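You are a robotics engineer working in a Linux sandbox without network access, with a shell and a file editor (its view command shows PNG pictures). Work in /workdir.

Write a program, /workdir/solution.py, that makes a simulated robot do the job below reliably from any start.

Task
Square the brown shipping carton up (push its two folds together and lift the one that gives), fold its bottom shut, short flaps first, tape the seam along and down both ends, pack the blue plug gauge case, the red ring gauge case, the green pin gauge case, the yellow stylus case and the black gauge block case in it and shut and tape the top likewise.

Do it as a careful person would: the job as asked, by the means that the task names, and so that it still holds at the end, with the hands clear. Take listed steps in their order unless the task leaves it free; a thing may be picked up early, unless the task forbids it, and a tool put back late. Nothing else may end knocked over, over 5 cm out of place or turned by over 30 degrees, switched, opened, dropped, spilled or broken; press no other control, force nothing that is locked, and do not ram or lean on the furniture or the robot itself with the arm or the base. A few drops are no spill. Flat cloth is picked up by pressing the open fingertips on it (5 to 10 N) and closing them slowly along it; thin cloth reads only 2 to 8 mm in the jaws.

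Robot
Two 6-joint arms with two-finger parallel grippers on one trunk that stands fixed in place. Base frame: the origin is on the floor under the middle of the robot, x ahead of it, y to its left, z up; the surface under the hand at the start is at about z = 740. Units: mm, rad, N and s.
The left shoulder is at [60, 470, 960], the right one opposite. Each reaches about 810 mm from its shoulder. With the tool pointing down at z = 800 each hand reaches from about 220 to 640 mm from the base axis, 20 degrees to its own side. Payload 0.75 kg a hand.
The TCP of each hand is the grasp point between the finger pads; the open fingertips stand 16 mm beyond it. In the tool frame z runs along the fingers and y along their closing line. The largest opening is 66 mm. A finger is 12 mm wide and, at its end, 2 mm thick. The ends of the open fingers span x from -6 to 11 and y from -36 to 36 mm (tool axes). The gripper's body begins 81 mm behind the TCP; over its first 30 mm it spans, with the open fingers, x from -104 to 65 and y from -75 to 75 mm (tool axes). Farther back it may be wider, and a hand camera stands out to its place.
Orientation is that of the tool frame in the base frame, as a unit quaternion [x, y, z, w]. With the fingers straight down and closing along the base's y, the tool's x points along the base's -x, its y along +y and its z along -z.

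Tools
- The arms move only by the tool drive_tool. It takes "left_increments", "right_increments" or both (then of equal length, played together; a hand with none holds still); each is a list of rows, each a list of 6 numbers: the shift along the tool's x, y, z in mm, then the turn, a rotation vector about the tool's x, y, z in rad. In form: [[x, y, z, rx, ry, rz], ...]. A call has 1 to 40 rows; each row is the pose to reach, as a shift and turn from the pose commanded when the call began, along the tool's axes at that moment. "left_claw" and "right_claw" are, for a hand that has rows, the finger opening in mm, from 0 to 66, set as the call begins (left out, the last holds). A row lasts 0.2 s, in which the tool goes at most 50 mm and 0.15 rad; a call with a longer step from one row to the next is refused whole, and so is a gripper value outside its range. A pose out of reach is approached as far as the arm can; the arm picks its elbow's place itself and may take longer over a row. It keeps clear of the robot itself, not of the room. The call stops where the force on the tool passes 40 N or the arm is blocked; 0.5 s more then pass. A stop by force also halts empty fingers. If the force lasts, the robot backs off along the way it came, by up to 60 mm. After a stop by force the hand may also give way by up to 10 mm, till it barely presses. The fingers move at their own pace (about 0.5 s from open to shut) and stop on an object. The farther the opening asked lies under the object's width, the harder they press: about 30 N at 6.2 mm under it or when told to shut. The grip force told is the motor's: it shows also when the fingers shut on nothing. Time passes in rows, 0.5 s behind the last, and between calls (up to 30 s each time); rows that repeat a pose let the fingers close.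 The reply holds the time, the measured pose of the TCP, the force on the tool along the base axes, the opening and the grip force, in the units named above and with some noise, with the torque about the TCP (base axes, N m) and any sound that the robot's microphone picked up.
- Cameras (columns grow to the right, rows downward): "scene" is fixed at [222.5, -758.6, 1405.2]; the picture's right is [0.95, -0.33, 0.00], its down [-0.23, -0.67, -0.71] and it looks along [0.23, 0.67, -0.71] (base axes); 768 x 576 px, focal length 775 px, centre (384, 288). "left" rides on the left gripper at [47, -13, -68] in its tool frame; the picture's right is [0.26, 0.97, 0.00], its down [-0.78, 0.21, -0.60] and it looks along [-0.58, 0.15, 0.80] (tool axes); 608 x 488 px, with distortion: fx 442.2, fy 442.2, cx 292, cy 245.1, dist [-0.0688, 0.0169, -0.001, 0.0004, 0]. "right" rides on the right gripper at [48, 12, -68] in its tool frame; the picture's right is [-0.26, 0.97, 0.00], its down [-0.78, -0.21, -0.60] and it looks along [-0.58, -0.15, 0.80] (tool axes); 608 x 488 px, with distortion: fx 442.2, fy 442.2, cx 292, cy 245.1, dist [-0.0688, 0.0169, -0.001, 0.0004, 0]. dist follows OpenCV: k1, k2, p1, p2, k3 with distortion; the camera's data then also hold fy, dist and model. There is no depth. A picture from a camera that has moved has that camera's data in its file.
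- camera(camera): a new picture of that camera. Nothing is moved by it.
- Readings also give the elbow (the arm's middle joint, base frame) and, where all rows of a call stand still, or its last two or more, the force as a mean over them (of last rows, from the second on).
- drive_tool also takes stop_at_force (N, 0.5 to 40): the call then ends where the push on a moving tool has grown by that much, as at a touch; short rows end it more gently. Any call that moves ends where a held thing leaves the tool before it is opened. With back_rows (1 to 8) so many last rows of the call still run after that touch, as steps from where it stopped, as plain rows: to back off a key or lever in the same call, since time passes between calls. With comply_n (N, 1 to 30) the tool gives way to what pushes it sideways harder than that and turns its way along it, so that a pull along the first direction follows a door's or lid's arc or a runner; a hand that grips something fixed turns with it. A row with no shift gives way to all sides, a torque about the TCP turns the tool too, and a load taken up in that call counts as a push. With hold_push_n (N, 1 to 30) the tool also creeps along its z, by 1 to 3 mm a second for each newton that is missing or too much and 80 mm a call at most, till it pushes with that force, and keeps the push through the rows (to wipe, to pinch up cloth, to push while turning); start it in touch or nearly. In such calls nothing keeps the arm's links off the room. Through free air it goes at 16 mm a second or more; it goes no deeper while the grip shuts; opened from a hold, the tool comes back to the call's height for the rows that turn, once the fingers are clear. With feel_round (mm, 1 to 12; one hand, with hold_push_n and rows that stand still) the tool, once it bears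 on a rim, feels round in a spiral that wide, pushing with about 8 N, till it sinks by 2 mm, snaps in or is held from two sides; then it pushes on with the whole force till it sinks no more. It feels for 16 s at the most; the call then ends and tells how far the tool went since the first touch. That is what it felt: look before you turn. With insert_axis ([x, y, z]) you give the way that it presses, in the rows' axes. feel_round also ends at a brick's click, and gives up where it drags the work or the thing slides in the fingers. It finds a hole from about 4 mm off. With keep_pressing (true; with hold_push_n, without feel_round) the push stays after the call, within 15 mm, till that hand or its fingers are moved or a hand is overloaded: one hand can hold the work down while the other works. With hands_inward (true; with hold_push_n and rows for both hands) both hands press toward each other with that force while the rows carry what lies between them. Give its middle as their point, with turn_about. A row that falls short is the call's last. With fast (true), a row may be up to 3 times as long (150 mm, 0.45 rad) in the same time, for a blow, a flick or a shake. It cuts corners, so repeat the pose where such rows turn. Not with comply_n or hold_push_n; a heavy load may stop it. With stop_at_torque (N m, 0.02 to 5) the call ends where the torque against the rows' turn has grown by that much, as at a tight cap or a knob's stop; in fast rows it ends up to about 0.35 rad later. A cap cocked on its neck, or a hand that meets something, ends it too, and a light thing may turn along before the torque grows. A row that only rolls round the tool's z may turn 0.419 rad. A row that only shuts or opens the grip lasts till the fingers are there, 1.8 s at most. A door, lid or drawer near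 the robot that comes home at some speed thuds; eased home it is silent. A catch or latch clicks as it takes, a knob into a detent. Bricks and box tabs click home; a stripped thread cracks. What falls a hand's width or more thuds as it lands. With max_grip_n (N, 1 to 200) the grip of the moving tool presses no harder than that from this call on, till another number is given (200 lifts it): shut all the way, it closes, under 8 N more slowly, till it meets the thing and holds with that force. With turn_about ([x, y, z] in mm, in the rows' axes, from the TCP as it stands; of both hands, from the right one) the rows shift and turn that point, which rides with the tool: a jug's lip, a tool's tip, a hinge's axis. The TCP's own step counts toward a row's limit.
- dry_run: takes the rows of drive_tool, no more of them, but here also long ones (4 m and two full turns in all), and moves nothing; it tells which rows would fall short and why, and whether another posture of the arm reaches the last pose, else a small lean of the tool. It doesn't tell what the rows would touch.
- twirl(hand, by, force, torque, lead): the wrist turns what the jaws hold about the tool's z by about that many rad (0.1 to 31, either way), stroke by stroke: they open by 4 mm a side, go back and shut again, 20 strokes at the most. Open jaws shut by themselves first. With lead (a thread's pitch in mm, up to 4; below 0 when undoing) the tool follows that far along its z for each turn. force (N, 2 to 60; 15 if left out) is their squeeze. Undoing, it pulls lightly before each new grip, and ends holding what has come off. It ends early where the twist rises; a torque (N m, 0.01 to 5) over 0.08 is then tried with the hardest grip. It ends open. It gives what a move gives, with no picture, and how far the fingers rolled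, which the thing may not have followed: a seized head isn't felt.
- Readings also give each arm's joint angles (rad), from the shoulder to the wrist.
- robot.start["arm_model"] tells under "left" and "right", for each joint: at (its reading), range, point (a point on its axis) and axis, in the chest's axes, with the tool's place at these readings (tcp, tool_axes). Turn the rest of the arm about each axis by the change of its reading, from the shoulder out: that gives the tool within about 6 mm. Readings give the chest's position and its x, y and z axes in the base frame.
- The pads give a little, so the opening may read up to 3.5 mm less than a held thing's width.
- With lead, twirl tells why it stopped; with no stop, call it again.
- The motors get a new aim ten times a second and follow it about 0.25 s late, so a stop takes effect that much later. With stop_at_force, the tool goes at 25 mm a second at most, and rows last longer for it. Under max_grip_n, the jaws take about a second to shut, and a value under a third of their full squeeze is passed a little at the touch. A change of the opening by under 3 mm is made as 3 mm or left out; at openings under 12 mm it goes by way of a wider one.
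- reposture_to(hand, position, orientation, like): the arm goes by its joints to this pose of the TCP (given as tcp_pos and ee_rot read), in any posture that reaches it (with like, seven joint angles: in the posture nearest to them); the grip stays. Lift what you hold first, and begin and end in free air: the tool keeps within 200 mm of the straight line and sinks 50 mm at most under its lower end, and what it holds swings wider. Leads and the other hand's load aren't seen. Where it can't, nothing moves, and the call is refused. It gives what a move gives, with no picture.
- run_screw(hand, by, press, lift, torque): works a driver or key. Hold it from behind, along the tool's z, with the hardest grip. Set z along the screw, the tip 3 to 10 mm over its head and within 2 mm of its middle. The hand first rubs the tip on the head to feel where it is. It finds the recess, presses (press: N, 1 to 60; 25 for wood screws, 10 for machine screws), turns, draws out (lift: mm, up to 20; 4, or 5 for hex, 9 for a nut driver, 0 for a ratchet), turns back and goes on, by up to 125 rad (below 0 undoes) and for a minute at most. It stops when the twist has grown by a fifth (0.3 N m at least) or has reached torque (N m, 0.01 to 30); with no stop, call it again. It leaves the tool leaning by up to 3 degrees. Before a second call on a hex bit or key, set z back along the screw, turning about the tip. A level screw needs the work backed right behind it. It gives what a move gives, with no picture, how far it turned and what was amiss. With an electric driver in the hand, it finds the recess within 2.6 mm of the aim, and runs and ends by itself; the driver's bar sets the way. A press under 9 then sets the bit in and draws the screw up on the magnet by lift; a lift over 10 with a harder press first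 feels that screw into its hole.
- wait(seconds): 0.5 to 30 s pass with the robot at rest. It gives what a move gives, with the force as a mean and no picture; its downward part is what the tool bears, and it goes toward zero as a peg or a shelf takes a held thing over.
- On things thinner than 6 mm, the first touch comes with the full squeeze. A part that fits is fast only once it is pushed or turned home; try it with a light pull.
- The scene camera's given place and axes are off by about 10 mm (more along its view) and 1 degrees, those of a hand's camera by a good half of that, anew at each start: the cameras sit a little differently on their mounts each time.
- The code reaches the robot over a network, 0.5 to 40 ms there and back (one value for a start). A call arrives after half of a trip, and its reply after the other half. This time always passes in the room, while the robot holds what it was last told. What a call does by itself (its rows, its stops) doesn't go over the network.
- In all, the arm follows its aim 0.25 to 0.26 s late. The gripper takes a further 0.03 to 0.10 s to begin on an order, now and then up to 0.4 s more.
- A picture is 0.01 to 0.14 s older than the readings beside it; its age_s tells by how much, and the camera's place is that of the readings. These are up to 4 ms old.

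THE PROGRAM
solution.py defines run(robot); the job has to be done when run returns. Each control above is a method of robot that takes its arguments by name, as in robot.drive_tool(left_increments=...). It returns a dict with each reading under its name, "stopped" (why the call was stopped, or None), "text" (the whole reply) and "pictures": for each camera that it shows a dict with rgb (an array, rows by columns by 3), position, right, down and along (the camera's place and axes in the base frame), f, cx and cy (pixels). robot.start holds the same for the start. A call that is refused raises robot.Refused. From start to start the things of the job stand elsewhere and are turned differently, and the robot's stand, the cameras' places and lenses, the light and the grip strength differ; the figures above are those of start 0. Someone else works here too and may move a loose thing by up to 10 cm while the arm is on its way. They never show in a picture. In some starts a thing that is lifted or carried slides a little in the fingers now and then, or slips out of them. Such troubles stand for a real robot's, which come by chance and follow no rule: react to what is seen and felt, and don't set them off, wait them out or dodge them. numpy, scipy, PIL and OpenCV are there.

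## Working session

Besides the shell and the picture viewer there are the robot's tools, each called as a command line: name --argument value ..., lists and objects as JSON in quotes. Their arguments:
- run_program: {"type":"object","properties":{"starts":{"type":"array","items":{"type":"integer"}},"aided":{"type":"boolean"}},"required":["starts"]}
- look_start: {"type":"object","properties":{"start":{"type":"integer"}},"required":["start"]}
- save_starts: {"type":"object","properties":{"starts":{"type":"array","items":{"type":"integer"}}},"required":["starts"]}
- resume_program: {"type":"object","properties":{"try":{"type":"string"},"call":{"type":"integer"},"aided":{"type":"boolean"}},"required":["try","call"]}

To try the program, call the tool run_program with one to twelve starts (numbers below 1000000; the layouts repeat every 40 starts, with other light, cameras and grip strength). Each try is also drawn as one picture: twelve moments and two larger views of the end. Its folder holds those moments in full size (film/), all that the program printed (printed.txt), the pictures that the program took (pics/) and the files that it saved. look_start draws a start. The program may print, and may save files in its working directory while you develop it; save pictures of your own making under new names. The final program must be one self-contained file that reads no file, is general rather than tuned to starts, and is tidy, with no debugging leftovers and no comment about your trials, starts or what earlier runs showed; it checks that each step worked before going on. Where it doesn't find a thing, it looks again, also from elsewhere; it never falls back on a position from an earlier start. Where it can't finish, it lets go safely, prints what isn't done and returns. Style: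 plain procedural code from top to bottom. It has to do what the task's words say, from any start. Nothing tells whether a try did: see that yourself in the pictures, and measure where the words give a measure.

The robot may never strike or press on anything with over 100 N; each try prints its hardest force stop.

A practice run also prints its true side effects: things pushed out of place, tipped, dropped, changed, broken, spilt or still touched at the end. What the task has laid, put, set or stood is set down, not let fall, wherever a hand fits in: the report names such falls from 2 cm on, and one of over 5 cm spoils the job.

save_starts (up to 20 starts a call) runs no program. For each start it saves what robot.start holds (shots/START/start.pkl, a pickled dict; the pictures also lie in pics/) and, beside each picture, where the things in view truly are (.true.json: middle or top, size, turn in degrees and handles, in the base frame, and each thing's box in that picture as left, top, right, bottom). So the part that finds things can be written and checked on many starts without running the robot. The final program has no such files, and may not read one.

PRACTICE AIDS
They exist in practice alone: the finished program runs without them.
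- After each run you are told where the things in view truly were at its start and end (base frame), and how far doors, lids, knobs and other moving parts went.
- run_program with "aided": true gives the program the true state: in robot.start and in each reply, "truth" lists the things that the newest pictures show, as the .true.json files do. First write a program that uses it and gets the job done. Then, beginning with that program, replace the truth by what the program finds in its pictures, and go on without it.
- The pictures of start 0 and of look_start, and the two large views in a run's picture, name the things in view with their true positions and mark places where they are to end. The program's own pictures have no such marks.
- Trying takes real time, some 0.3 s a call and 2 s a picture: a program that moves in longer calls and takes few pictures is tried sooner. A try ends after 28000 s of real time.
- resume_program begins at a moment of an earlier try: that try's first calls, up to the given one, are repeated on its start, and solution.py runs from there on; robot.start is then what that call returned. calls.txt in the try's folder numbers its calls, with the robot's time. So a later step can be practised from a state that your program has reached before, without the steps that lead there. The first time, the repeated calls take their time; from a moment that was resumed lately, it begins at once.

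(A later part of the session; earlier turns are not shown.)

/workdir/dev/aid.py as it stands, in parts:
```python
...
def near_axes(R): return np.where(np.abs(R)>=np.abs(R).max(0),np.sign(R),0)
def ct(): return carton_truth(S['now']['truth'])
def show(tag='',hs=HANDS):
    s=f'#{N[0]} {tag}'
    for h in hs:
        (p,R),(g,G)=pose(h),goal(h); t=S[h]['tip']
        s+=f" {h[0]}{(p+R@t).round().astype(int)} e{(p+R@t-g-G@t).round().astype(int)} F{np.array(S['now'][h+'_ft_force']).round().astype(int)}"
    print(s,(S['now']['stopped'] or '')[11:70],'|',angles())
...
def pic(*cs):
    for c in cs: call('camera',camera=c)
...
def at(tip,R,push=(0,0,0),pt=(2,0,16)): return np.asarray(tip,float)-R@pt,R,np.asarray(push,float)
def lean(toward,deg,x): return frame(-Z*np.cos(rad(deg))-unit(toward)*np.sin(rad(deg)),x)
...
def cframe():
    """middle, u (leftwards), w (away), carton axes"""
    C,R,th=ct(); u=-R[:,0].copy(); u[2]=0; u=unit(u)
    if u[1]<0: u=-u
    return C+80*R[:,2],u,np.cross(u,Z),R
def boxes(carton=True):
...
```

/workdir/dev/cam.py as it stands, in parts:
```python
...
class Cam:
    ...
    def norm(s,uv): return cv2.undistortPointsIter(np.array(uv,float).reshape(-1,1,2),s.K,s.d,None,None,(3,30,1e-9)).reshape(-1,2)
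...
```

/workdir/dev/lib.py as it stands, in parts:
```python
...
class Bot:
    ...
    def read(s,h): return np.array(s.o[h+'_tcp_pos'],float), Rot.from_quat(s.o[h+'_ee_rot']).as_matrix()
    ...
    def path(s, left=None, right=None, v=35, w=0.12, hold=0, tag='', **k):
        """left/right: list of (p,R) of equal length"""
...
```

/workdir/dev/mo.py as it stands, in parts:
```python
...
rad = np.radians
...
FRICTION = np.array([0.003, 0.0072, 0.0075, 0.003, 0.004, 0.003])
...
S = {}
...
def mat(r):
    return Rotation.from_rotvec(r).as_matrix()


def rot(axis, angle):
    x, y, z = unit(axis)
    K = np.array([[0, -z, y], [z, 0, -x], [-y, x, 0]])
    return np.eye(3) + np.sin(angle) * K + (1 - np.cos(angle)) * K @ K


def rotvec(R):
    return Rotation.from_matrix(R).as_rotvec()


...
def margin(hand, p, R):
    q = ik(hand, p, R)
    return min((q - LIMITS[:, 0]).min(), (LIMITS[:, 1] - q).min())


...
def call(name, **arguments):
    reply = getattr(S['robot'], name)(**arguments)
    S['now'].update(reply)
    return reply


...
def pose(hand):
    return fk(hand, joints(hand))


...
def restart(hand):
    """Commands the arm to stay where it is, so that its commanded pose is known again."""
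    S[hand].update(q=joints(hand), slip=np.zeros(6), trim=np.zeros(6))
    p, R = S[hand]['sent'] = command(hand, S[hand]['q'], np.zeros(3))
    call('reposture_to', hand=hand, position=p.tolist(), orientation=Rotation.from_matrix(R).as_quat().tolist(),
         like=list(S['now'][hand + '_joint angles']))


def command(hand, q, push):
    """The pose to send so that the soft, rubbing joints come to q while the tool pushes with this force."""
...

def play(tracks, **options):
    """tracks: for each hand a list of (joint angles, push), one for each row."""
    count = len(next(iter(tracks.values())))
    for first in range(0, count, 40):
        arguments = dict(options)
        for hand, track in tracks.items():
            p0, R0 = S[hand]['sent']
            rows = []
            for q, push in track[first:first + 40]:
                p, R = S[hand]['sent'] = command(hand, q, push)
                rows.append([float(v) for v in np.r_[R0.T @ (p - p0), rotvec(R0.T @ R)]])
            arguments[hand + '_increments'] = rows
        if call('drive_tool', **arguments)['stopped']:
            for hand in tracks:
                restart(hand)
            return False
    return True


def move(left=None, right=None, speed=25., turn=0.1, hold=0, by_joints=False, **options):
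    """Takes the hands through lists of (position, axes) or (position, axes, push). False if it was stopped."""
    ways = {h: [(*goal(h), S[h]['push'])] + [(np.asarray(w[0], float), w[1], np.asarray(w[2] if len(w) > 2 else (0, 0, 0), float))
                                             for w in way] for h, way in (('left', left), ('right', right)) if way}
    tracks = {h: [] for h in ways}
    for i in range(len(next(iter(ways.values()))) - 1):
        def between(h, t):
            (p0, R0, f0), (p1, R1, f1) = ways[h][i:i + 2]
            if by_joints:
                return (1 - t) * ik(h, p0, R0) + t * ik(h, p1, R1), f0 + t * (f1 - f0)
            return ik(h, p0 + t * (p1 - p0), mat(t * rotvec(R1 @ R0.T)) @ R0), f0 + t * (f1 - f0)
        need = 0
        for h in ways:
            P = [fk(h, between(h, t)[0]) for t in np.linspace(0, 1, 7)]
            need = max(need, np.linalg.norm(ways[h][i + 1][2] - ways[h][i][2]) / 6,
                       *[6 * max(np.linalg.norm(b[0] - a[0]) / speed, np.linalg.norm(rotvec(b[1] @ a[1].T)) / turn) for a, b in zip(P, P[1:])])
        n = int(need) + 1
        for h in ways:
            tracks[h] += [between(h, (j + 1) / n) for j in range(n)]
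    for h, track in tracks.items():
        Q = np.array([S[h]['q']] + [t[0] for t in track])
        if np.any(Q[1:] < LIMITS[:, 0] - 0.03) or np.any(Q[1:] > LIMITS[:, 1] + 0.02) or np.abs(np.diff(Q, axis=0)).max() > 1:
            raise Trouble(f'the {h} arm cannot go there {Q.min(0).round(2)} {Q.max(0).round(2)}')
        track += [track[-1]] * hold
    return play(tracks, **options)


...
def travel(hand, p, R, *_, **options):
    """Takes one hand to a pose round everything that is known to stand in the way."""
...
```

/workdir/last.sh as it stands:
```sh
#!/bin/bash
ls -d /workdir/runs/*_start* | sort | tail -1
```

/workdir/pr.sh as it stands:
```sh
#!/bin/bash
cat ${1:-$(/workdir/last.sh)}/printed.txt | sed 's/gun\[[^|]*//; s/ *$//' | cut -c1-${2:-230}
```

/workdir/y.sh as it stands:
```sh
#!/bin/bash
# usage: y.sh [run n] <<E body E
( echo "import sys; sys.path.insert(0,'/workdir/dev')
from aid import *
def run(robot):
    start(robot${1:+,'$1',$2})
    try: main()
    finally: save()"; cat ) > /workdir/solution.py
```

```bash
cd /workdir; python3 - <<'E'
s=open('dev/mo.py').read()
a=s.index('def play('); b=s.index('def move(')
new='''def play(tracks, **options):
    """tracks: for each hand a list of (joint angles, push), one for each row."""
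    poses = {h: [S[h]['sent']] for h in tracks}
    for row in zip(*tracks.values()):
        steps = {h: (*poses[h][-1], *command(h, *aim)) for h, aim in zip(tracks, row)}
        n = int(max(max(np.linalg.norm(p1 - p0) / 48, np.linalg.norm(rotvec(R1 @ R0.T)) / 0.145) for p0, R0, p1, R1 in steps.values())) + 1
        for h, (p0, R0, p1, R1) in steps.items():
            poses[h] += [(p0 + t * (p1 - p0), mat(t * rotvec(R1 @ R0.T)) @ R0) for t in np.arange(1, n + 1) / n]
    for first in range(1, len(poses[h]), 40):
        arguments = dict(options)
        for hand, way in poses.items():
            p0, R0 = way[first - 1]
            arguments[hand + '_increments'] = [np.r_[R0.T @ (p - p0), rotvec(R0.T @ R)].tolist() for p, R in way[first:first + 40]]
            S[hand]['sent'] = way[first:first + 40][-1]
        if call('drive_tool', **arguments)['stopped']:
            for hand in tracks:
                restart(hand)
            return False
    return True


'''
open('dev/mo.py','w').write(s[:a]+new+s[b:])
E
```

```text
(no output)
```

resume_program --try "runs/045_start38" --call 220 --aided true

```text
start 38: the program ran to its end; ended at 702 s after 17 calls; force stops 2, the hardest at 41 N; side effects: rp carton right is still touched; rp carton left is still touched; picture: runs/050_start38/film.png
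truly, at the start (base frame, mm): brown shipping carton middle [410.0, -100.0, 742.0], turned -90.0 degrees; blue plug gauge case middle [492.0, 206.0, 758.0], turned -90.0 degrees; brown shipping carton inside top [365.0, -100.0, 823.0], turned -90.0 degrees; red ring gauge case middle [512.0, 120.0, 759.0], turned -90.0 degrees; green pin gauge case middle [350.0, 120.0, 760.0], turned -90.0 degrees; yellow stylus case middle [365.0, 206.0, 757.0], turned -90.0 degrees; black gauge block case middle [430.0, 120.0, 758.0], turned -90.0 degrees; grey outgoing tray middle [430.0, 160.0, 748.0], turned -90.0 degrees; brown shipping carton left bottom flap middle [323.0, -65.0, 748.0], turned to 0.0 degrees (shut 90.0, open 0.0); brown shipping carton front bottom flap middle [319.0, -100.0, 742.0], turned to 0.0 degrees (shut 90.0, open 0.0); brown shipping carton left wall middle [410.0, -65.0, 748.0], turned to 2.0 degrees (shut 90.0, open 0.0); brown shipping carton back bottom flap middle [319.0, -260.0, 751.0], turned to 0.0 degrees (shut 90.0, open 0.0); brown shipping carton back wall middle [410.0, -260.0, 751.0], turned to 178.0 degrees (shut 90.0, open 0.0); brown shipping carton right bottom flap middle [323.0, -295.0, 745.0], turned to -0.0 degrees (shut 90.0, open 0.0); brown shipping carton left top flap middle [497.0, -65.0, 748.0], turned to 0.0 degrees (shut 90.0, open 0.0); brown shipping carton front top flap middle [501.0, -100.0, 742.0], turned to 0.0 degrees (shut 90.0, open 0.0)
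truly, at the end (base frame, mm): brown shipping carton middle [290.0, -173.0, 903.0], turned -95.0 degrees; blue plug gauge case middle [492.0, 206.0, 758.0], turned -90.0 degrees; brown shipping carton inside top [374.0, -182.0, 942.0], turned -95.0 degrees; red ring gauge case middle [512.0, 120.0, 759.0], turned -90.0 degrees; green pin gauge case middle [348.0, 119.0, 760.0], turned -91.0 degrees; yellow stylus case middle [365.0, 206.0, 757.0], turned -90.0 degrees; black gauge block case middle [430.0, 101.0, 758.0], turned -90.0 degrees; brown shipping carton right wall middle [361.0, -297.0, 895.0], turned to 90.0 degrees (shut 90.0, open 0.0); brown shipping carton left wall middle [382.0, -64.0, 900.0], turned to 90.0 degrees (shut 90.0, open 0.0); brown shipping carton left top flap middle [377.0, -62.0, 813.0], turned to 0.4 degrees (shut 90.0, open 0.0); brown shipping carton right bottom flap middle [367.0, -259.0, 933.0], turned to 104.7 degrees (shut 90.0, open 0.0); brown shipping carton right top flap middle [356.0, -294.0, 808.0], turned to 0.4 degrees (shut 90.0, open 0.0); brown shipping carton left bottom flap middle [381.0, -104.0, 936.0], turned to 104.3 degrees (shut 90.0, open 0.0); brown shipping carton back bottom flap middle [415.0, -185.0, 945.0], turned to 90.9 degrees (shut 90.0, open 0.0); brown shipping carton back wall middle [453.0, -188.0, 893.0], turned to 90.0 degrees (shut 90.0, open 0.0); brown shipping carton front bottom flap middle [334.0, -178.0, 950.0], turned to 91.1 degrees (shut 90.0, open 0.0)
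truly, parts that move: brown shipping carton left bottom flap turns from 90 (shut) to 0 (open) degrees: 0 at the start, 0 to 104.4 on the way, 104.3 at the end; brown shipping carton front bottom flap turns from 90 (shut) to 0 (open) degrees: 0 at the start, 0 to 91.2 on the way, 91.1 at the end; brown shipping carton left wall turns from 90 (shut) to 0 (open) degrees: 2 at the start, 2 to 90 on the way, 90 at the end; brown shipping carton back bottom flap turns from 90 (shut) to 0 (open) degrees: 0 at the start, 0 to 90.9 on the way, 90.9 at the end; brown shipping carton back wall turns from 90 (shut) to 0 (open) degrees: 178 at the start, 90 to 178 on the way, 90 at the end; brown shipping carton right bottom flap turns from 90 (shut) to 0 (open) degrees: -0 at the start, -0 to 104.8 on the way, 104.7 at the end; brown shipping carton left top flap turns from 90 (shut) to 0 (open) degrees: 0 at the start, 0 to 0.4 on the way, 0.4 at the end; brown shipping carton front top flap turns from 90 (shut) to 0 (open) degrees: 0 at the start, 0 to 1 on the way, 1 at the end
7 -2] r[ 368 -321  890] e[0 1 0] F[ 6  1 -3]  | BBF=91 FBF=91 LBF=104 LW=90 RBF=105 M[ 375 -181  871] r[ 0  0 -4]
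    tilt 0.0 th 90.0
#229  l[383 -42 845] e[0 0 0] F[-1  0 -1] r[ 372 -321  862] e[0 0 0] F[-2  0  6]  | BBF=91 FBF=91 LBF=104 LW=90 RBF=105 M[ 375 -181  871] r[ 0  0 -4]
    tilt 0.0 th 90.0
#232  l[384 -63 849] e[0 0 0] F[-2  3  1] r[ 376 -305  861] e[0 0 0] F[-1  0  5]  | BBF=91 FBF=91 LBF=104 LW=90 RBF=105 M[ 376 -183  872] r[ 0  0 -4]
    tilt -0.0 th 90.0
#233  l[382 -61 859] e[-2  1 -6] F[ 4  6 -5] r[ 370 -303  865] e[ 4 -3  0] F[  5 -13  -6]  | BBF=91 FBF=91 LBF=104 LW=90 RBF=105 M[ 372 -181  878] r[ 1  3 -5]
    tilt -3.0 th 90.0
#234  l[382 -61 878] e[-2  1 -7] F[ 5  9 -5] r[ 369 -303  884] e[ 2 -3 -1] F[  6 -15  -5]  | BBF=91 FBF=91 LBF=104 LW=90 RBF=105 M[ 372 -181  897] r[ 1  3 -5]
    tilt -3.0 th 90.0
#235  l[382 -61 879] e[-2  2 -7] F[ 5  9 -5] r[ 369 -302  885] e[ 2 -3 -1] F[  5 -15  -5]  | BBF=91 FBF=91 LBF=104 LW=90 RBF=105 M[ 372 -180  898] r[ 1  3 -5]
```

```bash
cd /workdir; ./pr.sh | head -30; ls runs/050_start38/pics; cat runs/050_start38/calls.txt | tail -20 | cut -c1-200
```

```text
#222  l[387 -60 835] e[ 4  4 -6] F[-5 23  1] r[ 369 -307  838] e[ 0 -6 -3] F[ -5 -19   2]  | BBF=91 FBF=91 LBF=104 LW=90 RBF=105 M[ 376 -182  871] r[ 0  0 -4]
    tilt -0.0 th 90.0
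#223  l[388 -58 884] e[ 5  5 -6] F[ 0 19 -3] r[ 370 -306  887] e[ 1 -5 -3] F[ -1 -18  -4]  | BBF=91 FBF=91 LBF=104 LW=90 RBF=105 M[ 375 -181  871] r[ 0  0 -4]
    tilt 0.0 th 90.0
#224  l[389 -59 886] e[ 5  5 -5] F[ 1 18 -3] r[ 370 -306  889] e[ 1 -5 -2] F[ -1 -18  -4]  | BBF=91 FBF=91 LBF=104 LW=90 RBF=105 M[ 375 -181  871] r[ 0  0 -4]
#225  l[385 -44 889] e[ 1 -1 -1] F[ 6 -7 -2] r[ 368 -321  890] e[0 1 0] F[ 6  1 -3]  | BBF=91 FBF=91 LBF=104 LW=90 RBF=105 M[ 375 -181  871] r[ 0  0 -4]
    tilt 0.0 th 90.0
#229  l[383 -42 845] e[0 0 0] F[-1  0 -1] r[ 372 -321  862] e[0 0 0] F[-2  0  6]  | BBF=91 FBF=91 LBF=104 LW=90 RBF=105 M[ 375 -181  871] r[ 0  0 -4]
    tilt 0.0 th 90.0
#232  l[384 -63 849] e[0 0 0] F[-2  3  1] r[ 376 -305  861] e[0 0 0] F[-1  0  5]  | BBF=91 FBF=91 LBF=104 LW=90 RBF=105 M[ 376 -183  872] r[ 0  0 -4]
    tilt -0.0 th 90.0
#233  l[382 -61 859] e[-2  1 -6] F[ 4  6 -5] r[ 370 -303  865] e[ 4 -3  0] F[  5 -13  -6]  | BBF=91 FBF=91 LBF=104 LW=90 RBF=105 M[ 372 -181  878] r[ 1  3 -5]
    tilt -3.0 th 90.0
#234  l[382 -61 878] e[-2  1 -7] F[ 5  9 -5] r[ 369 -303  884] e[ 2 -3 -1] F[  6 -15  -5]  | BBF=91 FBF=91 LBF=104 LW=90 RBF=105 M[ 372 -181  897] r[ 1  3 -5]
    tilt -3.0 th 90.0
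#235  l[382 -61 879] e[-2  2 -7] F[ 5  9 -5] r[ 369 -302  885] e[ 2 -3 -1] F[  5 -15  -5]  | BBF=91 FBF=91 LBF=104 LW=90 RBF=105 M[ 372 -180  898] r[ 1  3 -5]

280_scene.json
280_scene.png
285_scene.json
285_scene.png
295_scene.json
295_scene.png
296_left.json
296_left.png
218 673.2 s camera
219 681.6 s drive_tool
220 685.9 s drive_tool
221 685.9 s camera
222 688.1 s drive_tool
223 689.2 s drive_tool
224 690.2 s wait
225 691.4 s drive_tool
226 691.4 s camera
227 693.4 s drive_tool
228 694.1 s reposture_to
229 694.9 s reposture_to
230 696.6 s drive_tool
231 697.4 s reposture_to
232 698.1 s reposture_to
233 699.0 s drive_tool
234 700.1 s drive_tool
235 701.6 s wait
236 701.6 s camera
237 701.7 s camera
```

```bash
cd /workdir; ./y.sh 045_start38 220 <<'E'
def main():
    pic('scene'); boxes()
    def two(*ws,**k):
        move(**{h:[w_[h] for w_ in ws] for h in HANDS},**dict(dict(speed=10,turn=0.1),**k)); show()
    for name,width,pitch,roll in (('up open',40,45,0),('side shut',0,45,90),('down shut',0,45,180),('down open',40,45,180),('down shut 30',0,30,180)):
        print(name)
        M,u,w,_=cframe(); A=M+Z*5; S['things']['carton']=(M-Z*40,_,np.array([120,85,92.])[[0,2,1]])
        def tool(h):
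            o=u if h=='left' else -u
            return lean(o,90-pitch,-o)@rot(Z,rad(roll)*SIDE[h]*-1)
        def both(A,f,gap=0):
            return {h:at(A+o*(121+gap),tool(h),-o*f,(3,0,16)) for h,o in(('left',u),('right',-u))}
        try:
            for h in HANDS: travel(h,*both(A,0,25)[h],**{h+'_claw':width})
            two(both(A,0,3),both(A,10),hold=2)
            two(both(A+Z*20,10))
            two(both(A,10),both(A,0,25))
        except Trouble as e: print(e)
    pic('scene')
E
```

```text
(no output)
```

resume_program --try "runs/045_start38" --call 220 --aided true

```text
start 38: the program ran to its end; ended at 733 s after 27 calls; force stops 0; side effects: none; picture: runs/051_start38/film.png
truly, at the start (base frame, mm): brown shipping carton middle [410.0, -100.0, 742.0], turned -90.0 degrees; blue plug gauge case middle [492.0, 206.0, 758.0], turned -90.0 degrees; brown shipping carton inside top [365.0, -100.0, 823.0], turned -90.0 degrees; red ring gauge case middle [512.0, 120.0, 759.0], turned -90.0 degrees; green pin gauge case middle [350.0, 120.0, 760.0], turned -90.0 degrees; yellow stylus case middle [365.0, 206.0, 757.0], turned -90.0 degrees; black gauge block case middle [430.0, 120.0, 758.0], turned -90.0 degrees; grey outgoing tray middle [430.0, 160.0, 748.0], turned -90.0 degrees; brown shipping carton left bottom flap middle [323.0, -65.0, 748.0], turned to 0.0 degrees (shut 90.0, open 0.0); brown shipping carton front bottom flap middle [319.0, -100.0, 742.0], turned to 0.0 degrees (shut 90.0, open 0.0); brown shipping carton left wall middle [410.0, -65.0, 748.0], turned to 2.0 degrees (shut 90.0, open 0.0); brown shipping carton back bottom flap middle [319.0, -260.0, 751.0], turned to 0.0 degrees (shut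 90.0, open 0.0); brown shipping carton back wall middle [410.0, -260.0, 751.0], turned to 178.0 degrees (shut 90.0, open 0.0); brown shipping carton right bottom flap middle [323.0, -295.0, 745.0], turned to -0.0 degrees (shut 90.0, open 0.0); brown shipping carton left top flap middle [497.0, -65.0, 748.0], turned to 0.0 degrees (shut 90.0, open 0.0); brown shipping carton front top flap middle [501.0, -100.0, 742.0], turned to 0.0 degrees (shut 90.0, open 0.0)
truly, at the end (base frame, mm): brown shipping carton middle [294.0, -172.0, 871.0], turned -94.0 degrees; blue plug gauge case middle [492.0, 206.0, 758.0], turned -90.0 degrees; brown shipping carton inside top [376.0, -178.0, 916.0], turned -94.0 degrees; red ring gauge case middle [512.0, 120.0, 759.0], turned -90.0 degrees; green pin gauge case middle [350.0, 120.0, 760.0], turned -90.0 degrees; yellow stylus case middle [365.0, 206.0, 757.0], turned -90.0 degrees; black gauge block case middle [430.0, 120.0, 758.0], turned -90.0 degrees; brown shipping carton right wall middle [369.0, -294.0, 871.0], turned to 90.0 degrees (shut 90.0, open 0.0); brown shipping carton left wall middle [383.0, -61.0, 871.0], turned to 90.0 degrees (shut 90.0, open 0.0); brown shipping carton right bottom flap middle [371.0, -255.0, 908.0], turned to 104.6 degrees (shut 90.0, open 0.0); brown shipping carton left bottom flap middle [381.0, -100.0, 908.0], turned to 104.2 degrees (shut 90.0, open 0.0); brown shipping carton right top flap middle [368.0, -294.0, 784.0], turned to 0.4 degrees (shut 90.0, open 0.0); brown shipping carton left top flap middle [383.0, -61.0, 784.0], turned to 0.4 degrees (shut 90.0, open 0.0); brown shipping carton front bottom flap middle [335.0, -175.0, 921.0], turned to 91.1 degrees (shut 90.0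, open 0.0); brown shipping carton back bottom flap middle [417.0, -180.0, 922.0], turned to 90.8 degrees (shut 90.0, open 0.0); brown shipping carton back wall middle [458.0, -183.0, 871.0], turned to 90.0 degrees (shut 90.0, open 0.0)
truly, parts that move: brown shipping carton left bottom flap turns from 90 (shut) to 0 (open) degrees: 0 at the start, 0 to 104.4 on the way, 104.2 at the end; brown shipping carton front bottom flap turns from 90 (shut) to 0 (open) degrees: 0 at the start, 0 to 91.2 on the way, 91.1 at the end; brown shipping carton left wall turns from 90 (shut) to 0 (open) degrees: 2 at the start, 2 to 90 on the way, 90 at the end; brown shipping carton back bottom flap turns from 90 (shut) to 0 (open) degrees: 0 at the start, 0 to 90.9 on the way, 90.8 at the end; brown shipping carton back wall turns from 90 (shut) to 0 (open) degrees: 178 at the start, 90 to 178 on the way, 90 at the end; brown shipping carton right bottom flap turns from 90 (shut) to 0 (open) degrees: -0 at the start, -0 to 104.8 on the way, 104.6 at the end; brown shipping carton left top flap turns from 90 (shut) to 0 (open) degrees: 0 at the start, 0 to 0.4 on the way, 0.4 at the end; brown shipping carton front top flap turns from 90 (shut) to 0 (open) degrees: 0 at the start, 0 to 1 on the way, 1 at the end
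105 M[ 375 -179  871] r[ 0  0 -4]
down open
#239  l[383 -58 873] e[ 0  2 -4] F[-5 20  2] r[ 369 -302  877] e[ 2 -2  0] F[ -4 -16   2]  | BBF=91 FBF=91 LBF=104 LW=90 RBF=105 M[ 376 -179  871] r[ 0  0 -4]
#240  l[384 -58 894] e[ 1  2 -3] F[-1 15 -4] r[ 367 -302  894] e[-1 -2 -3] F[ -1 -14  -4]  | BBF=91 FBF=91 LBF=104 LW=90 RBF=105 M[ 376 -179  871] r[ 0  0 -3]
#241  l[385 -33 877] e[0 1 0] F[ 2 -2 -3] r[ 365 -324  876] e[-1  1 -1] F[ 4  1 -2]  | BBF=91 FBF=91 LBF=104 LW=90 RBF=105 M[ 376 -178  871] r[ 0  0 -3]
down shut 30
#244  l[383 -58 874] e[ 0  0 -3] F[-3 17  2] r[ 368 -300  875] e[-1 -1 -3] F[  0 -13   0]  | BBF=91 FBF=91 LBF=104 LW=90 RBF=105 M[ 376 -178  871] r[ 0  0 -3]
#245  l[384 -57 895] e[ 1  1 -2] F[ 0 13 -3] r[ 367 -299  895] e[-2 -1 -2] F[ -1 -11  -5]  | BBF=91 FBF=91 LBF=104 LW=90 RBF=105 M[ 376 -177  871] r[ 0  0 -4]
#246  l[384 -33 876] e[-1  1 -1] F[ 5 -6 -4] r[ 364 -323  876] e[-3  1 -1] F[0 1 0]  | BBF=91 FBF=91 LBF=104 LW=90 RBF=105 M[ 376 -177  871] r[ 0  0 -4]
```

```bash
cd /workdir; ./pr.sh | sed 's/BBF.*M\[/M[/' | head -40
```

```text
up open
#224  l[384 -59 873] e[ 1  2 -3] F[-5 21  0] r[ 370 -307  875] e[ 2 -3  0] F[ -2 -16  -1]  | M[ 376 -182  871] r[ 0  0 -3]
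#225  l[385 -58 891] e[ 1  3 -4] F[-1 16 -3] r[ 368 -306  893] e[ 0 -2 -3] F[ -3 -15  -4]  | M[ 377 -181  871] r[ 0  0 -3]
#226  l[385 -36 875] e[ 0  0 -1] F[ 4 -4 -3] r[ 365 -329  875] e[-2  0  0] F[ 1  0 -1]  | M[ 377 -181  871] r[ 0  0 -3]
side shut
#229  l[382 -62 876] e[-2 -2  0] F[-6 18  2] r[ 372 -301  877] e[1 0 0] F[ -6 -12   1]  | M[ 378 -181  871] r[ 0  0 -3]
#230  l[381 -62 893] e[-3 -2 -3] F[ 0 11 -4] r[ 369 -301  894] e[-2  0 -2] F[ -1 -10  -5]  | M[ 376 -181  889] r[ 0  0 -3]
#231  l[385 -35 876] e[-1  0 -1] F[ 5 -6 -2] r[ 369 -326  875] e[-1  1 -1] F[2 0 1]  | M[ 375 -180  871] r[ 0  0 -3]
down shut
#234  l[383 -59 874] e[ 1  1 -3] F[-5 20  0] r[ 369 -303  876] e[ 1 -3 -1] F[ -5 -15   0]  | M[ 376 -180  871] r[ 0  0 -3]
#235  l[382 -59 893] e[ 0  1 -4] F[-1 15 -4] r[ 368 -303  895] e[-1 -3 -2] F[  0 -14  -4]  | M[ 376 -180  871] r[ 0  0 -3]
#236  l[384 -36 877] e[ 0 -1  0] F[ 6 -6 -1] r[ 366 -326  877] e[-2 -1  0] F[2 0 0]  | M[ 375 -179  871] r[ 0  0 -4]
down open
#239  l[383 -58 873] e[ 0  2 -4] F[-5 20  2] r[ 369 -302  877] e[ 2 -2  0] F[ -4 -16   2]  | M[ 376 -179  871] r[ 0  0 -4]
#240  l[384 -58 894] e[ 1  2 -3] F[-1 15 -4] r[ 367 -302  894] e[-1 -2 -3] F[ -1 -14  -4]  | M[ 376 -179  871] r[ 0  0 -3]
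#241  l[385 -33 877] e[0 1 0] F[ 2 -2 -3] r[ 365 -324  876] e[-1  1 -1] F[ 4  1 -2]  | M[ 376 -178  871] r[ 0  0 -3]
down shut 30
#244  l[383 -58 874] e[ 0  0 -3] F[-3 17  2] r[ 368 -300  875] e[-1 -1 -3] F[  0 -13   0]  | M[ 376 -178  871] r[ 0  0 -3]
#245  l[384 -57 895] e[ 1  1 -2] F[ 0 13 -3] r[ 367 -299  895] e[-2 -1 -2] F[ -1 -11  -5]  | M[ 376 -177  871] r[ 0  0 -4]
#246  l[384 -33 876] e[-1  1 -1] F[ 5 -6 -4] r[ 364 -323  876] e[-3  1 -1] F[0 1 0]  | M[ 376 -177  871] r[ 0  0 -4]
```

```bash
cd /workdir
cat > tmp/cone.py <<'E'
import sys; sys.path.insert(0,'/workdir/dev')
from aid import *
u=Y;w=X
PTS=np.array([[x,y,z] for x,y,z in [(sx,sy*75,z) for sx in(-18,18) for sy in(-1,1) for z in(-72,-105)]+[(67,sy*25,z) for sy in(-1,1) for z in(-60,-105)]+[(-125,sy*22,z) for sy in(-1,1) for z in(-92,-142)]],float)
for pitch in (30,38,45):
  for phi in (-70,-45,-20,0,20,45):
    s=f'{pitch} {phi:4d}'
    for h,o in(('left',u),('right',-u)):
        R=rot(u,rad(phi))@lean(o,90-pitch,-w)
        P=(PTS-[3,0,16])@R.T
        s+=f' | zmin {P[:,2].min():4.0f} wall {(P@o).min():4.0f} m'
        for M in ((376,-180),(450,-200),(330,-100),(450,-60)):
            p,_,_=at(np.r_[M,840]+o*121,R,pt=(3,0,16)); s+=f' {margin(h,p,R):5.2f}'
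    print(s)
E
python3 tmp/cone.py
```

```text
30  -70 | zmin  -55 wall   39 m -0.06  0.13 -0.06  0.35 | zmin  -55 wall   39 m  0.17  0.39  0.09  0.36
30  -45 | zmin  -34 wall   39 m  0.26  0.27  0.19  0.56 | zmin  -34 wall   39 m  0.55  0.68  0.42  0.66
30  -20 | zmin  -25 wall   39 m  0.30  0.31  0.44  0.52 | zmin  -25 wall   39 m  0.68  0.69  0.54  0.67
30    0 | zmin  -21 wall   39 m  0.43  0.28  0.51  0.51 | zmin  -21 wall   39 m  0.78  0.64  0.67  0.61
30   20 | zmin  -27 wall   39 m  0.39  0.16  0.59  0.41 | zmin  -27 wall   39 m  0.69  0.54  0.76  0.52
30   45 | zmin  -66 wall   39 m  0.25 -0.06  0.46  0.26 | zmin  -66 wall   39 m  0.55  0.39  0.62  0.37
38  -70 | zmin  -51 wall   23 m  0.03 -0.11  0.03  0.11 | zmin  -51 wall   23 m  0.11  0.31  0.08  0.28
38  -45 | zmin  -26 wall   23 m -0.02  0.09 -0.04  0.39 | zmin  -26 wall   23 m  0.47  0.75  0.37  0.59
38  -20 | zmin  -10 wall   23 m  0.12  0.20  0.23  0.36 | zmin  -10 wall   23 m  0.65  0.77  0.53  0.54
38    0 | zmin   -5 wall   23 m  0.37  0.28  0.38  0.54 | zmin   -5 wall   23 m  0.82  0.70  0.67  0.66
38   20 | zmin  -12 wall   23 m  0.38  0.12  0.61  0.42 | zmin  -12 wall   23 m  0.74  0.58  0.81  0.54
38   45 | zmin  -56 wall   23 m  0.20 -0.23  0.45  0.22 | zmin  -56 wall   23 m  0.56  0.39  0.63  0.35
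45  -70 | zmin  -48 wall    9 m -0.13 -0.13 -0.03 -0.12 | zmin  -48 wall    9 m  0.06  0.23  0.02  0.20
45  -45 | zmin  -20 wall    9 m  0.10 -0.10  0.06  0.23 | zmin  -20 wall    9 m  0.42  0.65  0.35  0.44
45  -20 | zmin    4 wall    9 m  0.03  0.19  0.05  0.24 | zmin    4 wall    9 m  0.57  0.64  0.40  0.41
45    0 | zmin    9 wall    9 m  0.39  0.27  0.32  0.56 | zmin    9 wall    9 m  0.74  0.75  0.57  0.66
45   20 | zmin    1 wall    9 m  0.36  0.03  0.62  0.41 | zmin    1 wall    9 m  0.77  0.60  0.83  0.55
45   45 | zmin  -48 wall    9 m  0.14 -0.20  0.43  0.17 | zmin  -48 wall    9 m  0.56  0.38  0.64  0.33
```

```bash
cd /workdir; ./y.sh 045_start38 220 <<'E'
def main():
    pic('scene'); boxes()
    def two(*ws,**k):
        move(**{h:[w_[h] for w_ in ws] for h in HANDS},**dict(dict(speed=12,turn=0.1),**k)); show()
        C,R,_=ct(); print('    tilt',np.degrees(np.arctan2(R[:,1]@w,R[2,1])).round())
    M,u,w,_=cframe(); A=M-Z*13; S['things']['carton']=(M-Z*40,_,np.array([120,85,92.])[[0,2,1]])
    def both(A,phi,f,gap=0):
        return {h:at(A+o*(119.5+gap),rot(u,rad(phi))@lean(o,58,-w),-o*f,(3,0,16)) for h,o in(('left',u),('right',-u))}
    for h in HANDS: travel(h,*both(A,-45,0,25)[h],**{h+'_claw':0})
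    two(both(A,-45,0,3),both(A,-45,10),hold=2)
    B=np.r_[A[:2],740+144+12]
    two(both(B,-45,10))
    for phi in (-25,0,20): two(both(B,phi,10))
    pic('scene')
    for z in (870,850,835,822): two(both(np.r_[A[:2],z],20,10))
    A=np.r_[A[:2],823.5]
    two(both(A,20,0,8),both(A,-45,0,8))
    pic('scene')
    two(both(A,-45,0,3),both(A,-45,10),hold=2)
    B=np.r_[A[:2],740+105+12]
    two(both(B,-45,10))
    for phi in (-25,0,20): two(both(B,phi,10))
    for z in (835,820,803): two(both(np.r_[A[:2],z],20 if z>830 else 5,10))
    A=np.r_[A[:2],805]
    two(both(A,0,0,25))
    pic('scene')
E
```

```text
(no output)
```

resume_program --try "runs/045_start38" --call 220 --aided true

```text
start 38: the program ran to its end; ended at 725 s after 25 calls; force stops 0; side effects: none; picture: runs/052_start38/film.png
truly, at the start (base frame, mm): brown shipping carton middle [410.0, -100.0, 742.0], turned -90.0 degrees; blue plug gauge case middle [492.0, 206.0, 758.0], turned -90.0 degrees; brown shipping carton inside top [365.0, -100.0, 823.0], turned -90.0 degrees; red ring gauge case middle [512.0, 120.0, 759.0], turned -90.0 degrees; green pin gauge case middle [350.0, 120.0, 760.0], turned -90.0 degrees; yellow stylus case middle [365.0, 206.0, 757.0], turned -90.0 degrees; black gauge block case middle [430.0, 120.0, 758.0], turned -90.0 degrees; grey outgoing tray middle [430.0, 160.0, 748.0], turned -90.0 degrees; brown shipping carton left bottom flap middle [323.0, -65.0, 748.0], turned to 0.0 degrees (shut 90.0, open 0.0); brown shipping carton front bottom flap middle [319.0, -100.0, 742.0], turned to 0.0 degrees (shut 90.0, open 0.0); brown shipping carton left wall middle [410.0, -65.0, 748.0], turned to 2.0 degrees (shut 90.0, open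 0.0); brown shipping carton back bottom flap middle [319.0, -260.0, 751.0], turned to 0.0 degrees (shut 90.0, open 0.0); brown shipping carton back wall middle [410.0, -260.0, 751.0], turned to 178.0 degrees (shut 90.0, open 0.0); brown shipping carton right bottom flap middle [323.0, -295.0, 745.0], turned to -0.0 degrees (shut 90.0, open 0.0); brown shipping carton left top flap middle [497.0, -65.0, 748.0], turned to 0.0 degrees (shut 90.0, open 0.0); brown shipping carton front top flap middle [501.0, -100.0, 742.0], turned to 0.0 degrees (shut 90.0, open 0.0)
truly, at the end (base frame, mm): brown shipping carton middle [567.0, -194.0, 905.0], turned -88.0 degrees; blue plug gauge case middle [492.0, 206.0, 758.0], turned -90.0 degrees; red ring gauge case middle [512.0, 120.0, 759.0], turned -90.0 degrees; green pin gauge case middle [350.0, 120.0, 760.0], turned -90.0 degrees; yellow stylus case middle [365.0, 206.0, 757.0], turned -90.0 degrees; black gauge block case middle [430.0, 120.0, 758.0], turned -90.0 degrees; brown shipping carton left top flap middle [475.0, -81.0, 823.0], turned to 0.7 degrees (shut 90.0, open 0.0); brown shipping carton right top flap middle [484.0, -314.0, 824.0], turned to 0.8 degrees (shut 90.0, open 0.0); red tape gun middle [424.0, -474.0, 769.0], turned 0.0 degrees; brown shipping carton left wall middle [563.0, -77.0, 823.0], turned to 89.9 degrees (shut 90.0, open 0.0); brown shipping carton back top flap middle [476.0, -198.0, 742.0], turned to 1.1 degrees (shut 90.0, open 0.0); grey outgoing tray middle [430.0, 160.0, 748.0], turned -90.0 degrees; brown shipping carton front top flap middle [476.0, -198.0, 905.0], turned to 1.0 degrees (shut 90.0, open 0.0); brown shipping carton right wall middle [571.0, -311.0, 823.0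], turned to 89.9 degrees (shut 90.0, open 0.0); brown shipping carton left bottom flap middle [601.0, -115.0, 824.0], turned to 103.6 degrees (shut 90.0, open 0.0); brown shipping carton back wall middle [567.0, -194.0, 742.0], turned to 90.1 degrees (shut 90.0, open 0.0)
truly, parts that move: brown shipping carton left bottom flap turns from 90 (shut) to 0 (open) degrees: 0 at the start, 0 to 104.4 on the way, 103.6 at the end; brown shipping carton front bottom flap turns from 90 (shut) to 0 (open) degrees: 0 at the start, 0 to 91.2 on the way, 91.1 at the end; brown shipping carton left wall turns from 90 (shut) to 0 (open) degrees: 2 at the start, 2 to 90 on the way, 89.9 at the end; brown shipping carton back bottom flap turns from 90 (shut) to 0 (open) degrees: 0 at the start, 0 to 90.9 on the way, 90.8 at the end; brown shipping carton back wall turns from 90 (shut) to 0 (open) degrees: 178 at the start, 90 to 178 on the way, 90.1 at the end; brown shipping carton right bottom flap turns from 90 (shut) to 0 (open) degrees: -0 at the start, -0 to 104.8 on the way, 103.8 at the end; brown shipping carton left top flap turns from 90 (shut) to 0 (open) degrees: 0 at the start, 0 to 4.5 on the way, 0.7 at the end; brown shipping carton front top flap turns from 90 (shut) to 0 (open) degrees: 0 at the start, 0 to 1 on the way, 1 at the end
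6.0
#239  l[383 -64 856] e[-1 -1 -1] F[-5 14  2] r[ 369 -301  857] e[-1  1  0] F[-4 -8  1]  | BBF=91 FBF=91 LBF=104 LTF=3 LW=90 RBF=104 RTF=4 M[ 428 -184  894] r[ 1 24 -3]
    tilt -156.0
#240  l[382 -64 855] e[-2 -1 -2] F[-6 14  2] r[ 369 -301  857] e[-1  1  0] F[-4 -8  3]  | FBF=91 LBF=104 LTF=4 LW=90 RBF=104 RTF=4 M[ 430 -184  894] r[ 1 25 -3]
    tilt -155.0
#241  l[384 -65 836] e[ 0 -2  1] F[-3 12  2] r[ 369 -301  835] e[-1  1  0] F[-4 -8  2]  | FBF=91 LBF=104 LTF=4 LW=90 RBF=104 RTF=7 M[ 424 -184  888] r[ 0 14 -3]
    tilt -166.0
#242  l[374 -73 826] e[-11  -9   6] F[ 5 -5 -3] r[ 367 -296  820] e[-3  6  1] F[ 5  0 -4]  | LBF=104 LW=90 RBF=104 M[ 567 -194  824] r[0 0 2]
    tilt -90.0
#243  l[373 -73 807] e[-11  -9   4] F[-5  5  3] r[ 366 -296  804] e[-4  6  1] F[-4  0  3]  | LBF=104 LW=90 M[ 567 -194  823] r[0 0 2]
    tilt -90.0
#244  l[386 -38 805] e[0 0 0] F[ 5 -5 -4] r[ 366 -327  804] e[-3  0 -1] F[ 4  1 -4]  | LBF=104 LW=90 RBF=104 M[ 567 -194  824] r[0 0 2]
    tilt -90.0
```

```bash
cd /workdir; ./pr.sh | sed 's/BBF.*M\[/M[/' | paste - - | head -40
```

```text
#224  l[383 -64 858] e[-1 -1 -1] F[-3 16  2] r[ 367 -301  857] e[-3  1 -2] F[  1 -10   1]  | M[ 376 -181  871] r[ 0  0 -3]	    tilt -180.0
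#225  l[384 -64 895] e[ 0 -1 -2] F[ 1 12 -3] r[ 367 -302  895] e[-3  0 -2] F[  0 -12  -4]  | M[ 381 -181  871] r[ 0  0 -4]	    tilt -180.0
#226  l[383 -63 895] e[-1  1 -2] F[-4 15  3] r[ 369 -301  897] e[-1  1  1] F[-3 -9  0]  | M[ 381 -181  871] r[ 0  0 -3]	    tilt 180.0
#227  l[384 -62 894] e[ 0  1 -2] F[-6 15  0] r[ 369 -301  895] e[-1  1 -1] F[-6 -9  0]  | M[ 381 -181  871] r[ 0  0 -3]	    tilt 180.0
#228  l[384 -63 893] e[ 0  1 -2] F[-6 15  1] r[ 369 -301  895] e[-1  0  0] F[ -6 -10   1]  | M[ 381 -181  871] r[ 0  0 -3]	    tilt 180.0
#230  l[385 -63 869] e[ 1  0 -1] F[3 6 2] r[ 368 -302  870] e[-1  0  1] F[ 1 -8  2]  | M[ 381 -182  871] r[ 0  0 -3]	    tilt 180.0
#231  l[385 -63 848] e[ 0  0 -2] F[0 8 2] r[ 367 -301  849] e[-3  0 -1] F[ 0 -8  2]  | M[ 381 -181  871] r[ 0  0 -3]	    tilt 180.0
#232  l[383 -63 831] e[-1  1 -3] F[-4 11  1] r[ 366 -301  834] e[-4  1 -1] F[-4 -7  3]  | M[ 381 -181  871] r[ 0  0 -3]	    tilt 180.0
#233  l[384 -63 820] e[ 0  0 -2] F[-5 14  3] r[ 368 -301  821] e[-2  1 -1] F[-5 -6  2]  | LBF=104 LW=90 RBF=105 M[ 381 -181  871] r[ 0  0 -3]	    tilt -180.0
#234  l[384 -55 823] e[ 0  0 -1] F[ 2 -2  2] r[ 370 -311  824] e[ 0 -1  0] F[2 0 2]  | FBF=91 LBF=104 LW=90 RBF=105 M[ 381 -182  871] r[ 0  0 -3]	    tilt -180.0
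#236  l[382 -65 822] e[-1 -1 -2] F[-2 14  3] r[ 369 -302  824] e[-1 -1  0] F[  1 -10   2]  | FBF=91 LBF=104 LW=90 RBF=105 M[ 381 -182  871] r[ 0  0 -3]	    tilt 180.0
#237  l[382 -65 854] e[-2 -2 -4] F[ 4  6 -6] r[ 370 -303  855] e[ 0 -1 -3] F[  3 -13  -6]  | M[ 413 -185  893] r[ 1 19 -2]	    tilt -161.0
#238  l[382 -65 858] e[-2 -1  1] F[-3 13  1] r[ 369 -302  855] e[-1  0 -2] F[-1 -9 -5]  | M[ 427 -184  895] r[ 1 24 -2]	    tilt -156.0
#239  l[383 -64 856] e[-1 -1 -1] F[-5 14  2] r[ 369 -301  857] e[-1  1  0] F[-4 -8  1]  | M[ 428 -184  894] r[ 1 24 -3]	    tilt -156.0
#240  l[382 -64 855] e[-2 -1 -2] F[-6 14  2] r[ 369 -301  857] e[-1  1  0] F[-4 -8  3]  | FBF=91 LBF=104 LTF=4 LW=90 RBF=104 RTF=4 M[ 430 -184  894] r[ 1 25 -3]	    tilt -155.0
#241  l[384 -65 836] e[ 0 -2  1] F[-3 12  2] r[ 369 -301  835] e[-1  1  0] F[-4 -8  2]  | FBF=91 LBF=104 LTF=4 LW=90 RBF=104 RTF=7 M[ 424 -184  888] r[ 0 14 -3]	    tilt -166.0
#242  l[374 -73 826] e[-11  -9   6] F[ 5 -5 -3] r[ 367 -296  820] e[-3  6  1] F[ 5  0 -4]  | LBF=104 LW=90 RBF=104 M[ 567 -194  824] r[0 0 2]	    tilt -90.0
#243  l[373 -73 807] e[-11  -9   4] F[-5  5  3] r[ 366 -296  804] e[-4  6  1] F[-4  0  3]  | LBF=104 LW=90 M[ 567 -194  823] r[0 0 2]	    tilt -90.0
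#244  l[386 -38 805] e[0 0 0] F[ 5 -5 -4] r[ 366 -327  804] e[-3  0 -1] F[ 4  1 -4]  | LBF=104 LW=90 RBF=104 M[ 567 -194  824] r[0 0 2]	    tilt -90.0
	
```

```bash
cd /workdir; ./y.sh 045_start38 220 <<'E'
def main():
    pic('scene'); boxes()
    def two(*ws,**k):
        move(**{h:[w_[h] for w_ in ws] for h in HANDS},**dict(dict(speed=10,turn=0.1),**k))
    for width,pitch,roll,dz,f in ((0,45,90,5,10),(0,45,90,-25,10),(0,45,90,-25,3),(0,32,90,5,10),(0,32,90,-25,10),(0,32,90,-25,3),(0,32,90,-25,20),(0,15,90,-10,10),(0,15,90,-10,3),(0,5,90,0,10),
                                  (40,32,90,-10,10),(40,15,90,-10,10),(0,32,135,-20,10),(0,45,135,-20,10),(0,15,180,-20,10),(40,15,180,-20,10),(40,30,180,-20,3),(0,45,180,-20,3),(0,45,180,-20,-1)):
        M,u,w,_=cframe(); A=M+Z*dz; S['things']['carton']=(M-Z*40,_,np.array([120,85,92.])[[0,2,1]])
        def tool(h):
            o=u if h=='left' else -u
            return lean(o,90-pitch,-o)@rot(Z,rad(roll)*SIDE[h]*-1)
        def both(A,f,gap=0):
            return {h:at(A+o*(120+gap),tool(h),-o*f,(3,0,16)) for h,o in(('left',u),('right',-u))}
        try:
            for h in HANDS: travel(h,*both(A,0,25+width/4)[h],**{h+'_claw':width})
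            g=width/2*np.sin(rad(pitch))*np.sin(rad(roll))
            two(both(A,0,g+3),both(A,f,g),hold=2); a=[pose(h)[0][2] for h in HANDS]
            two(both(A+Z*15,f,g)); F=[S['now'][h+'_ft_force'][1] for h in HANDS]
            M2,_,_,R=cframe()
            print(width,pitch,roll,dz,f,'tips',(np.array([pose(h)[0][2] for h in HANDS])-a).round(),'F',np.round(F),'dM',(M2-M).round(1),'r',np.degrees(rotvec(R@near_axes(R).T)).round())
            two(both(A,f,g),both(A,0,25+width/4))
        except Trouble as e: print(e)
E
```

```text
(no output)
```

resume_program --try "runs/045_start38" --call 220 --aided true

```text
start 38: the program ran to its end; ended at 821 s after 96 calls; force stops 0; side effects: none; picture: runs/053_start38/film.png
truly, at the start (base frame, mm): brown shipping carton middle [410.0, -100.0, 742.0], turned -90.0 degrees; blue plug gauge case middle [492.0, 206.0, 758.0], turned -90.0 degrees; brown shipping carton inside top [365.0, -100.0, 823.0], turned -90.0 degrees; red ring gauge case middle [512.0, 120.0, 759.0], turned -90.0 degrees; green pin gauge case middle [350.0, 120.0, 760.0], turned -90.0 degrees; yellow stylus case middle [365.0, 206.0, 757.0], turned -90.0 degrees; black gauge block case middle [430.0, 120.0, 758.0], turned -90.0 degrees; grey outgoing tray middle [430.0, 160.0, 748.0], turned -90.0 degrees; brown shipping carton left bottom flap middle [323.0, -65.0, 748.0], turned to 0.0 degrees (shut 90.0, open 0.0); brown shipping carton front bottom flap middle [319.0, -100.0, 742.0], turned to 0.0 degrees (shut 90.0, open 0.0); brown shipping carton left wall middle [410.0, -65.0, 748.0], turned to 2.0 degrees (shut 90.0, open 0.0); brown shipping carton back bottom flap middle [319.0, -260.0, 751.0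], turned to 0.0 degrees (shut 90.0, open 0.0); brown shipping carton back wall middle [410.0, -260.0, 751.0], turned to 178.0 degrees (shut 90.0, open 0.0); brown shipping carton right bottom flap middle [323.0, -295.0, 745.0], turned to -0.0 degrees (shut 90.0, open 0.0); brown shipping carton left top flap middle [497.0, -65.0, 748.0], turned to 0.0 degrees (shut 90.0, open 0.0); brown shipping carton front top flap middle [501.0, -100.0, 742.0], turned to 0.0 degrees (shut 90.0, open 0.0)
truly, at the end (base frame, mm): brown shipping carton middle [296.0, -171.0, 871.0], turned -94.0 degrees; blue plug gauge case middle [492.0, 206.0, 758.0], turned -90.0 degrees; brown shipping carton inside top [377.0, -176.0, 916.0], turned -94.0 degrees; red ring gauge case middle [512.0, 120.0, 759.0], turned -90.0 degrees; green pin gauge case middle [350.0, 120.0, 760.0], turned -90.0 degrees; yellow stylus case middle [365.0, 206.0, 757.0], turned -90.0 degrees; black gauge block case middle [430.0, 120.0, 758.0], turned -90.0 degrees; brown shipping carton right wall middle [370.0, -293.0, 871.0], turned to 90.0 degrees (shut 90.0, open 0.0); brown shipping carton left wall middle [385.0, -60.0, 871.0], turned to 90.0 degrees (shut 90.0, open 0.0); brown shipping carton right top flap middle [370.0, -293.0, 784.0], turned to 0.4 degrees (shut 90.0, open 0.0); brown shipping carton left top flap middle [385.0, -60.0, 784.0], turned to 0.4 degrees (shut 90.0, open 0.0); brown shipping carton right bottom flap middle [372.0, -254.0, 908.0], turned to 104.0 degrees (shut 90.0, open 0.0); brown shipping carton left bottom flap middle [382.0, -99.0, 909.0], turned to 103.3 degrees (shut 90.0, open 0.0); brown shipping carton front bottom flap middle [336.0, -174.0, 921.0], turned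 to 91.0 degrees (shut 90.0, open 0.0); brown shipping carton back bottom flap middle [419.0, -179.0, 922.0], turned to 90.6 degrees (shut 90.0, open 0.0); brown shipping carton back wall middle [459.0, -182.0, 871.0], turned to 90.0 degrees (shut 90.0, open 0.0)
truly, parts that move: brown shipping carton left bottom flap turns from 90 (shut) to 0 (open) degrees: 0 at the start, 0 to 104.4 on the way, 103.3 at the end; brown shipping carton front bottom flap turns from 90 (shut) to 0 (open) degrees: 0 at the start, 0 to 91.2 on the way, 91 at the end; brown shipping carton left wall turns from 90 (shut) to 0 (open) degrees: 2 at the start, 2 to 90 on the way, 90 at the end; brown shipping carton back bottom flap turns from 90 (shut) to 0 (open) degrees: 0 at the start, 0 to 90.9 on the way, 90.6 at the end; brown shipping carton back wall turns from 90 (shut) to 0 (open) degrees: 178 at the start, 90 to 178 on the way, 90 at the end; brown shipping carton right bottom flap turns from 90 (shut) to 0 (open) degrees: -0 at the start, -0 to 104.8 on the way, 104 at the end; brown shipping carton left top flap turns from 90 (shut) to 0 (open) degrees: 0 at the start, 0 to 0.4 on the way, 0.4 at the end; brown shipping carton front top flap turns from 90 (shut) to 0 (open) degrees: 0 at the start, 0 to 1 on the way, 1 at the end
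3. -22.] dM [ 1.4 -1.  10.5] r [ 1.  0. -3.]
0 15 90 -10 10 tips [12. 15.] F [  7. -13.] dM [ 1.9  0.2 13.1] r [-1. -0. -4.]
0 15 90 -10 3 tips [16. 15.] F [-3. -1.] dM [ 0.5 -0.1 15.3] r [ 0. -0. -4.]
0 5 90 0 10 tips [12. 14.] F [  4. -10.] dM [ 0.5  0.7 13.2] r [-1. -0. -4.]
40 32 90 -10 10 tips [13. 14.] F [ 12. -11.] dM [0.9 0.3 0.4] r [ 0.  0. -3.]
40 15 90 -10 10 tips [14. 14.] F [  6. -11.] dM [ 1.6 -0.3 14.2] r [-0. -0. -4.]
0 32 135 -20 10 tips [16. 14.] F [ 14. -14.] dM [ 0.2  0.8 -0. ] r [ 0. -0. -3.]
0 45 135 -20 10 tips [13. 12.] F [ 15. -14.] dM [-2.5  0.7 12.1] r [-0. -9. -4.]
0 15 180 -20 10 tips [12. 14.] F [  9. -14.] dM [ 1.4  0.1 13.1] r [-1. -0. -4.]
40 15 180 -20 10 tips [12. 16.] F [  8. -14.] dM [ 2.6 -0.  14.4] r [-1. -0. -4.]
40 30 180 -20 3 tips [18. 14.] F [ 5. -7.] dM [ 0.5  0.7 -0. ] r [ 0. -0. -4.]
0 45 180 -20 3 tips [16. 13.] F [ 8. -7.] dM [ 0.   0.3 -0. ] r [ 0. -0. -4.]
0 45 180 -20 -1 tips [16. 14.] F [ 5. -5.] dM [ 0.1  0.5 -0. ] r [ 0. -0. -4.]
```

```bash
cd /workdir; ./pr.sh | head -40
```

```text
0 45 90 5 10 tips [11. 13.] F [ 12. -11.] dM [ 0.2  0.8 12.1] r [-1.  0. -4.]
0 45 90 -25 10 tips [12. 14.] F [ 12. -12.] dM [ 0.   0.2 13. ] r [-0. -0. -3.]
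0 45 90 -25 3 tips [13. 14.] F [ 5. -3.] dM [-0.8  0.5  4.3] r [-0. -3. -3.]
0 32 90 5 10 tips [13. 13.] F [ 13. -11.] dM [-0.3  0.1 -0. ] r [-0. -0. -3.]
0 32 90 -25 10 tips [15. 14.] F [ 12. -10.] dM [ 0.1  0.5 -0. ] r [ 0. -0. -3.]
0 32 90 -25 3 tips [16. 13.] F [ 5. -5.] dM [-0.1  0.6 -0. ] r [-0. -0. -3.]
0 32 90 -25 20 tips [13. 13.] F [ 23. -22.] dM [ 1.4 -1.  10.5] r [ 1.  0. -3.]
0 15 90 -10 10 tips [12. 15.] F [  7. -13.] dM [ 1.9  0.2 13.1] r [-1. -0. -4.]
0 15 90 -10 3 tips [16. 15.] F [-3. -1.] dM [ 0.5 -0.1 15.3] r [ 0. -0. -4.]
0 5 90 0 10 tips [12. 14.] F [  4. -10.] dM [ 0.5  0.7 13.2] r [-1. -0. -4.]
40 32 90 -10 10 tips [13. 14.] F [ 12. -11.] dM [0.9 0.3 0.4] r [ 0.  0. -3.]
40 15 90 -10 10 tips [14. 14.] F [  6. -11.] dM [ 1.6 -0.3 14.2] r [-0. -0. -4.]
0 32 135 -20 10 tips [16. 14.] F [ 14. -14.] dM [ 0.2  0.8 -0. ] r [ 0. -0. -3.]
0 45 135 -20 10 tips [13. 12.] F [ 15. -14.] dM [-2.5  0.7 12.1] r [-0. -9. -4.]
0 15 180 -20 10 tips [12. 14.] F [  9. -14.] dM [ 1.4  0.1 13.1] r [-1. -0. -4.]
40 15 180 -20 10 tips [12. 16.] F [  8. -14.] dM [ 2.6 -0.  14.4] r [-1. -0. -4.]
40 30 180 -20 3 tips [18. 14.] F [ 5. -7.] dM [ 0.5  0.7 -0. ] r [ 0. -0. -4.]
0 45 180 -20 3 tips [16. 13.] F [ 8. -7.] dM [ 0.   0.3 -0. ] r [ 0. -0. -4.]
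0 45 180 -20 -1 tips [16. 14.] F [ 5. -5.] dM [ 0.1  0.5 -0. ] r [ 0. -0. -4.]
```

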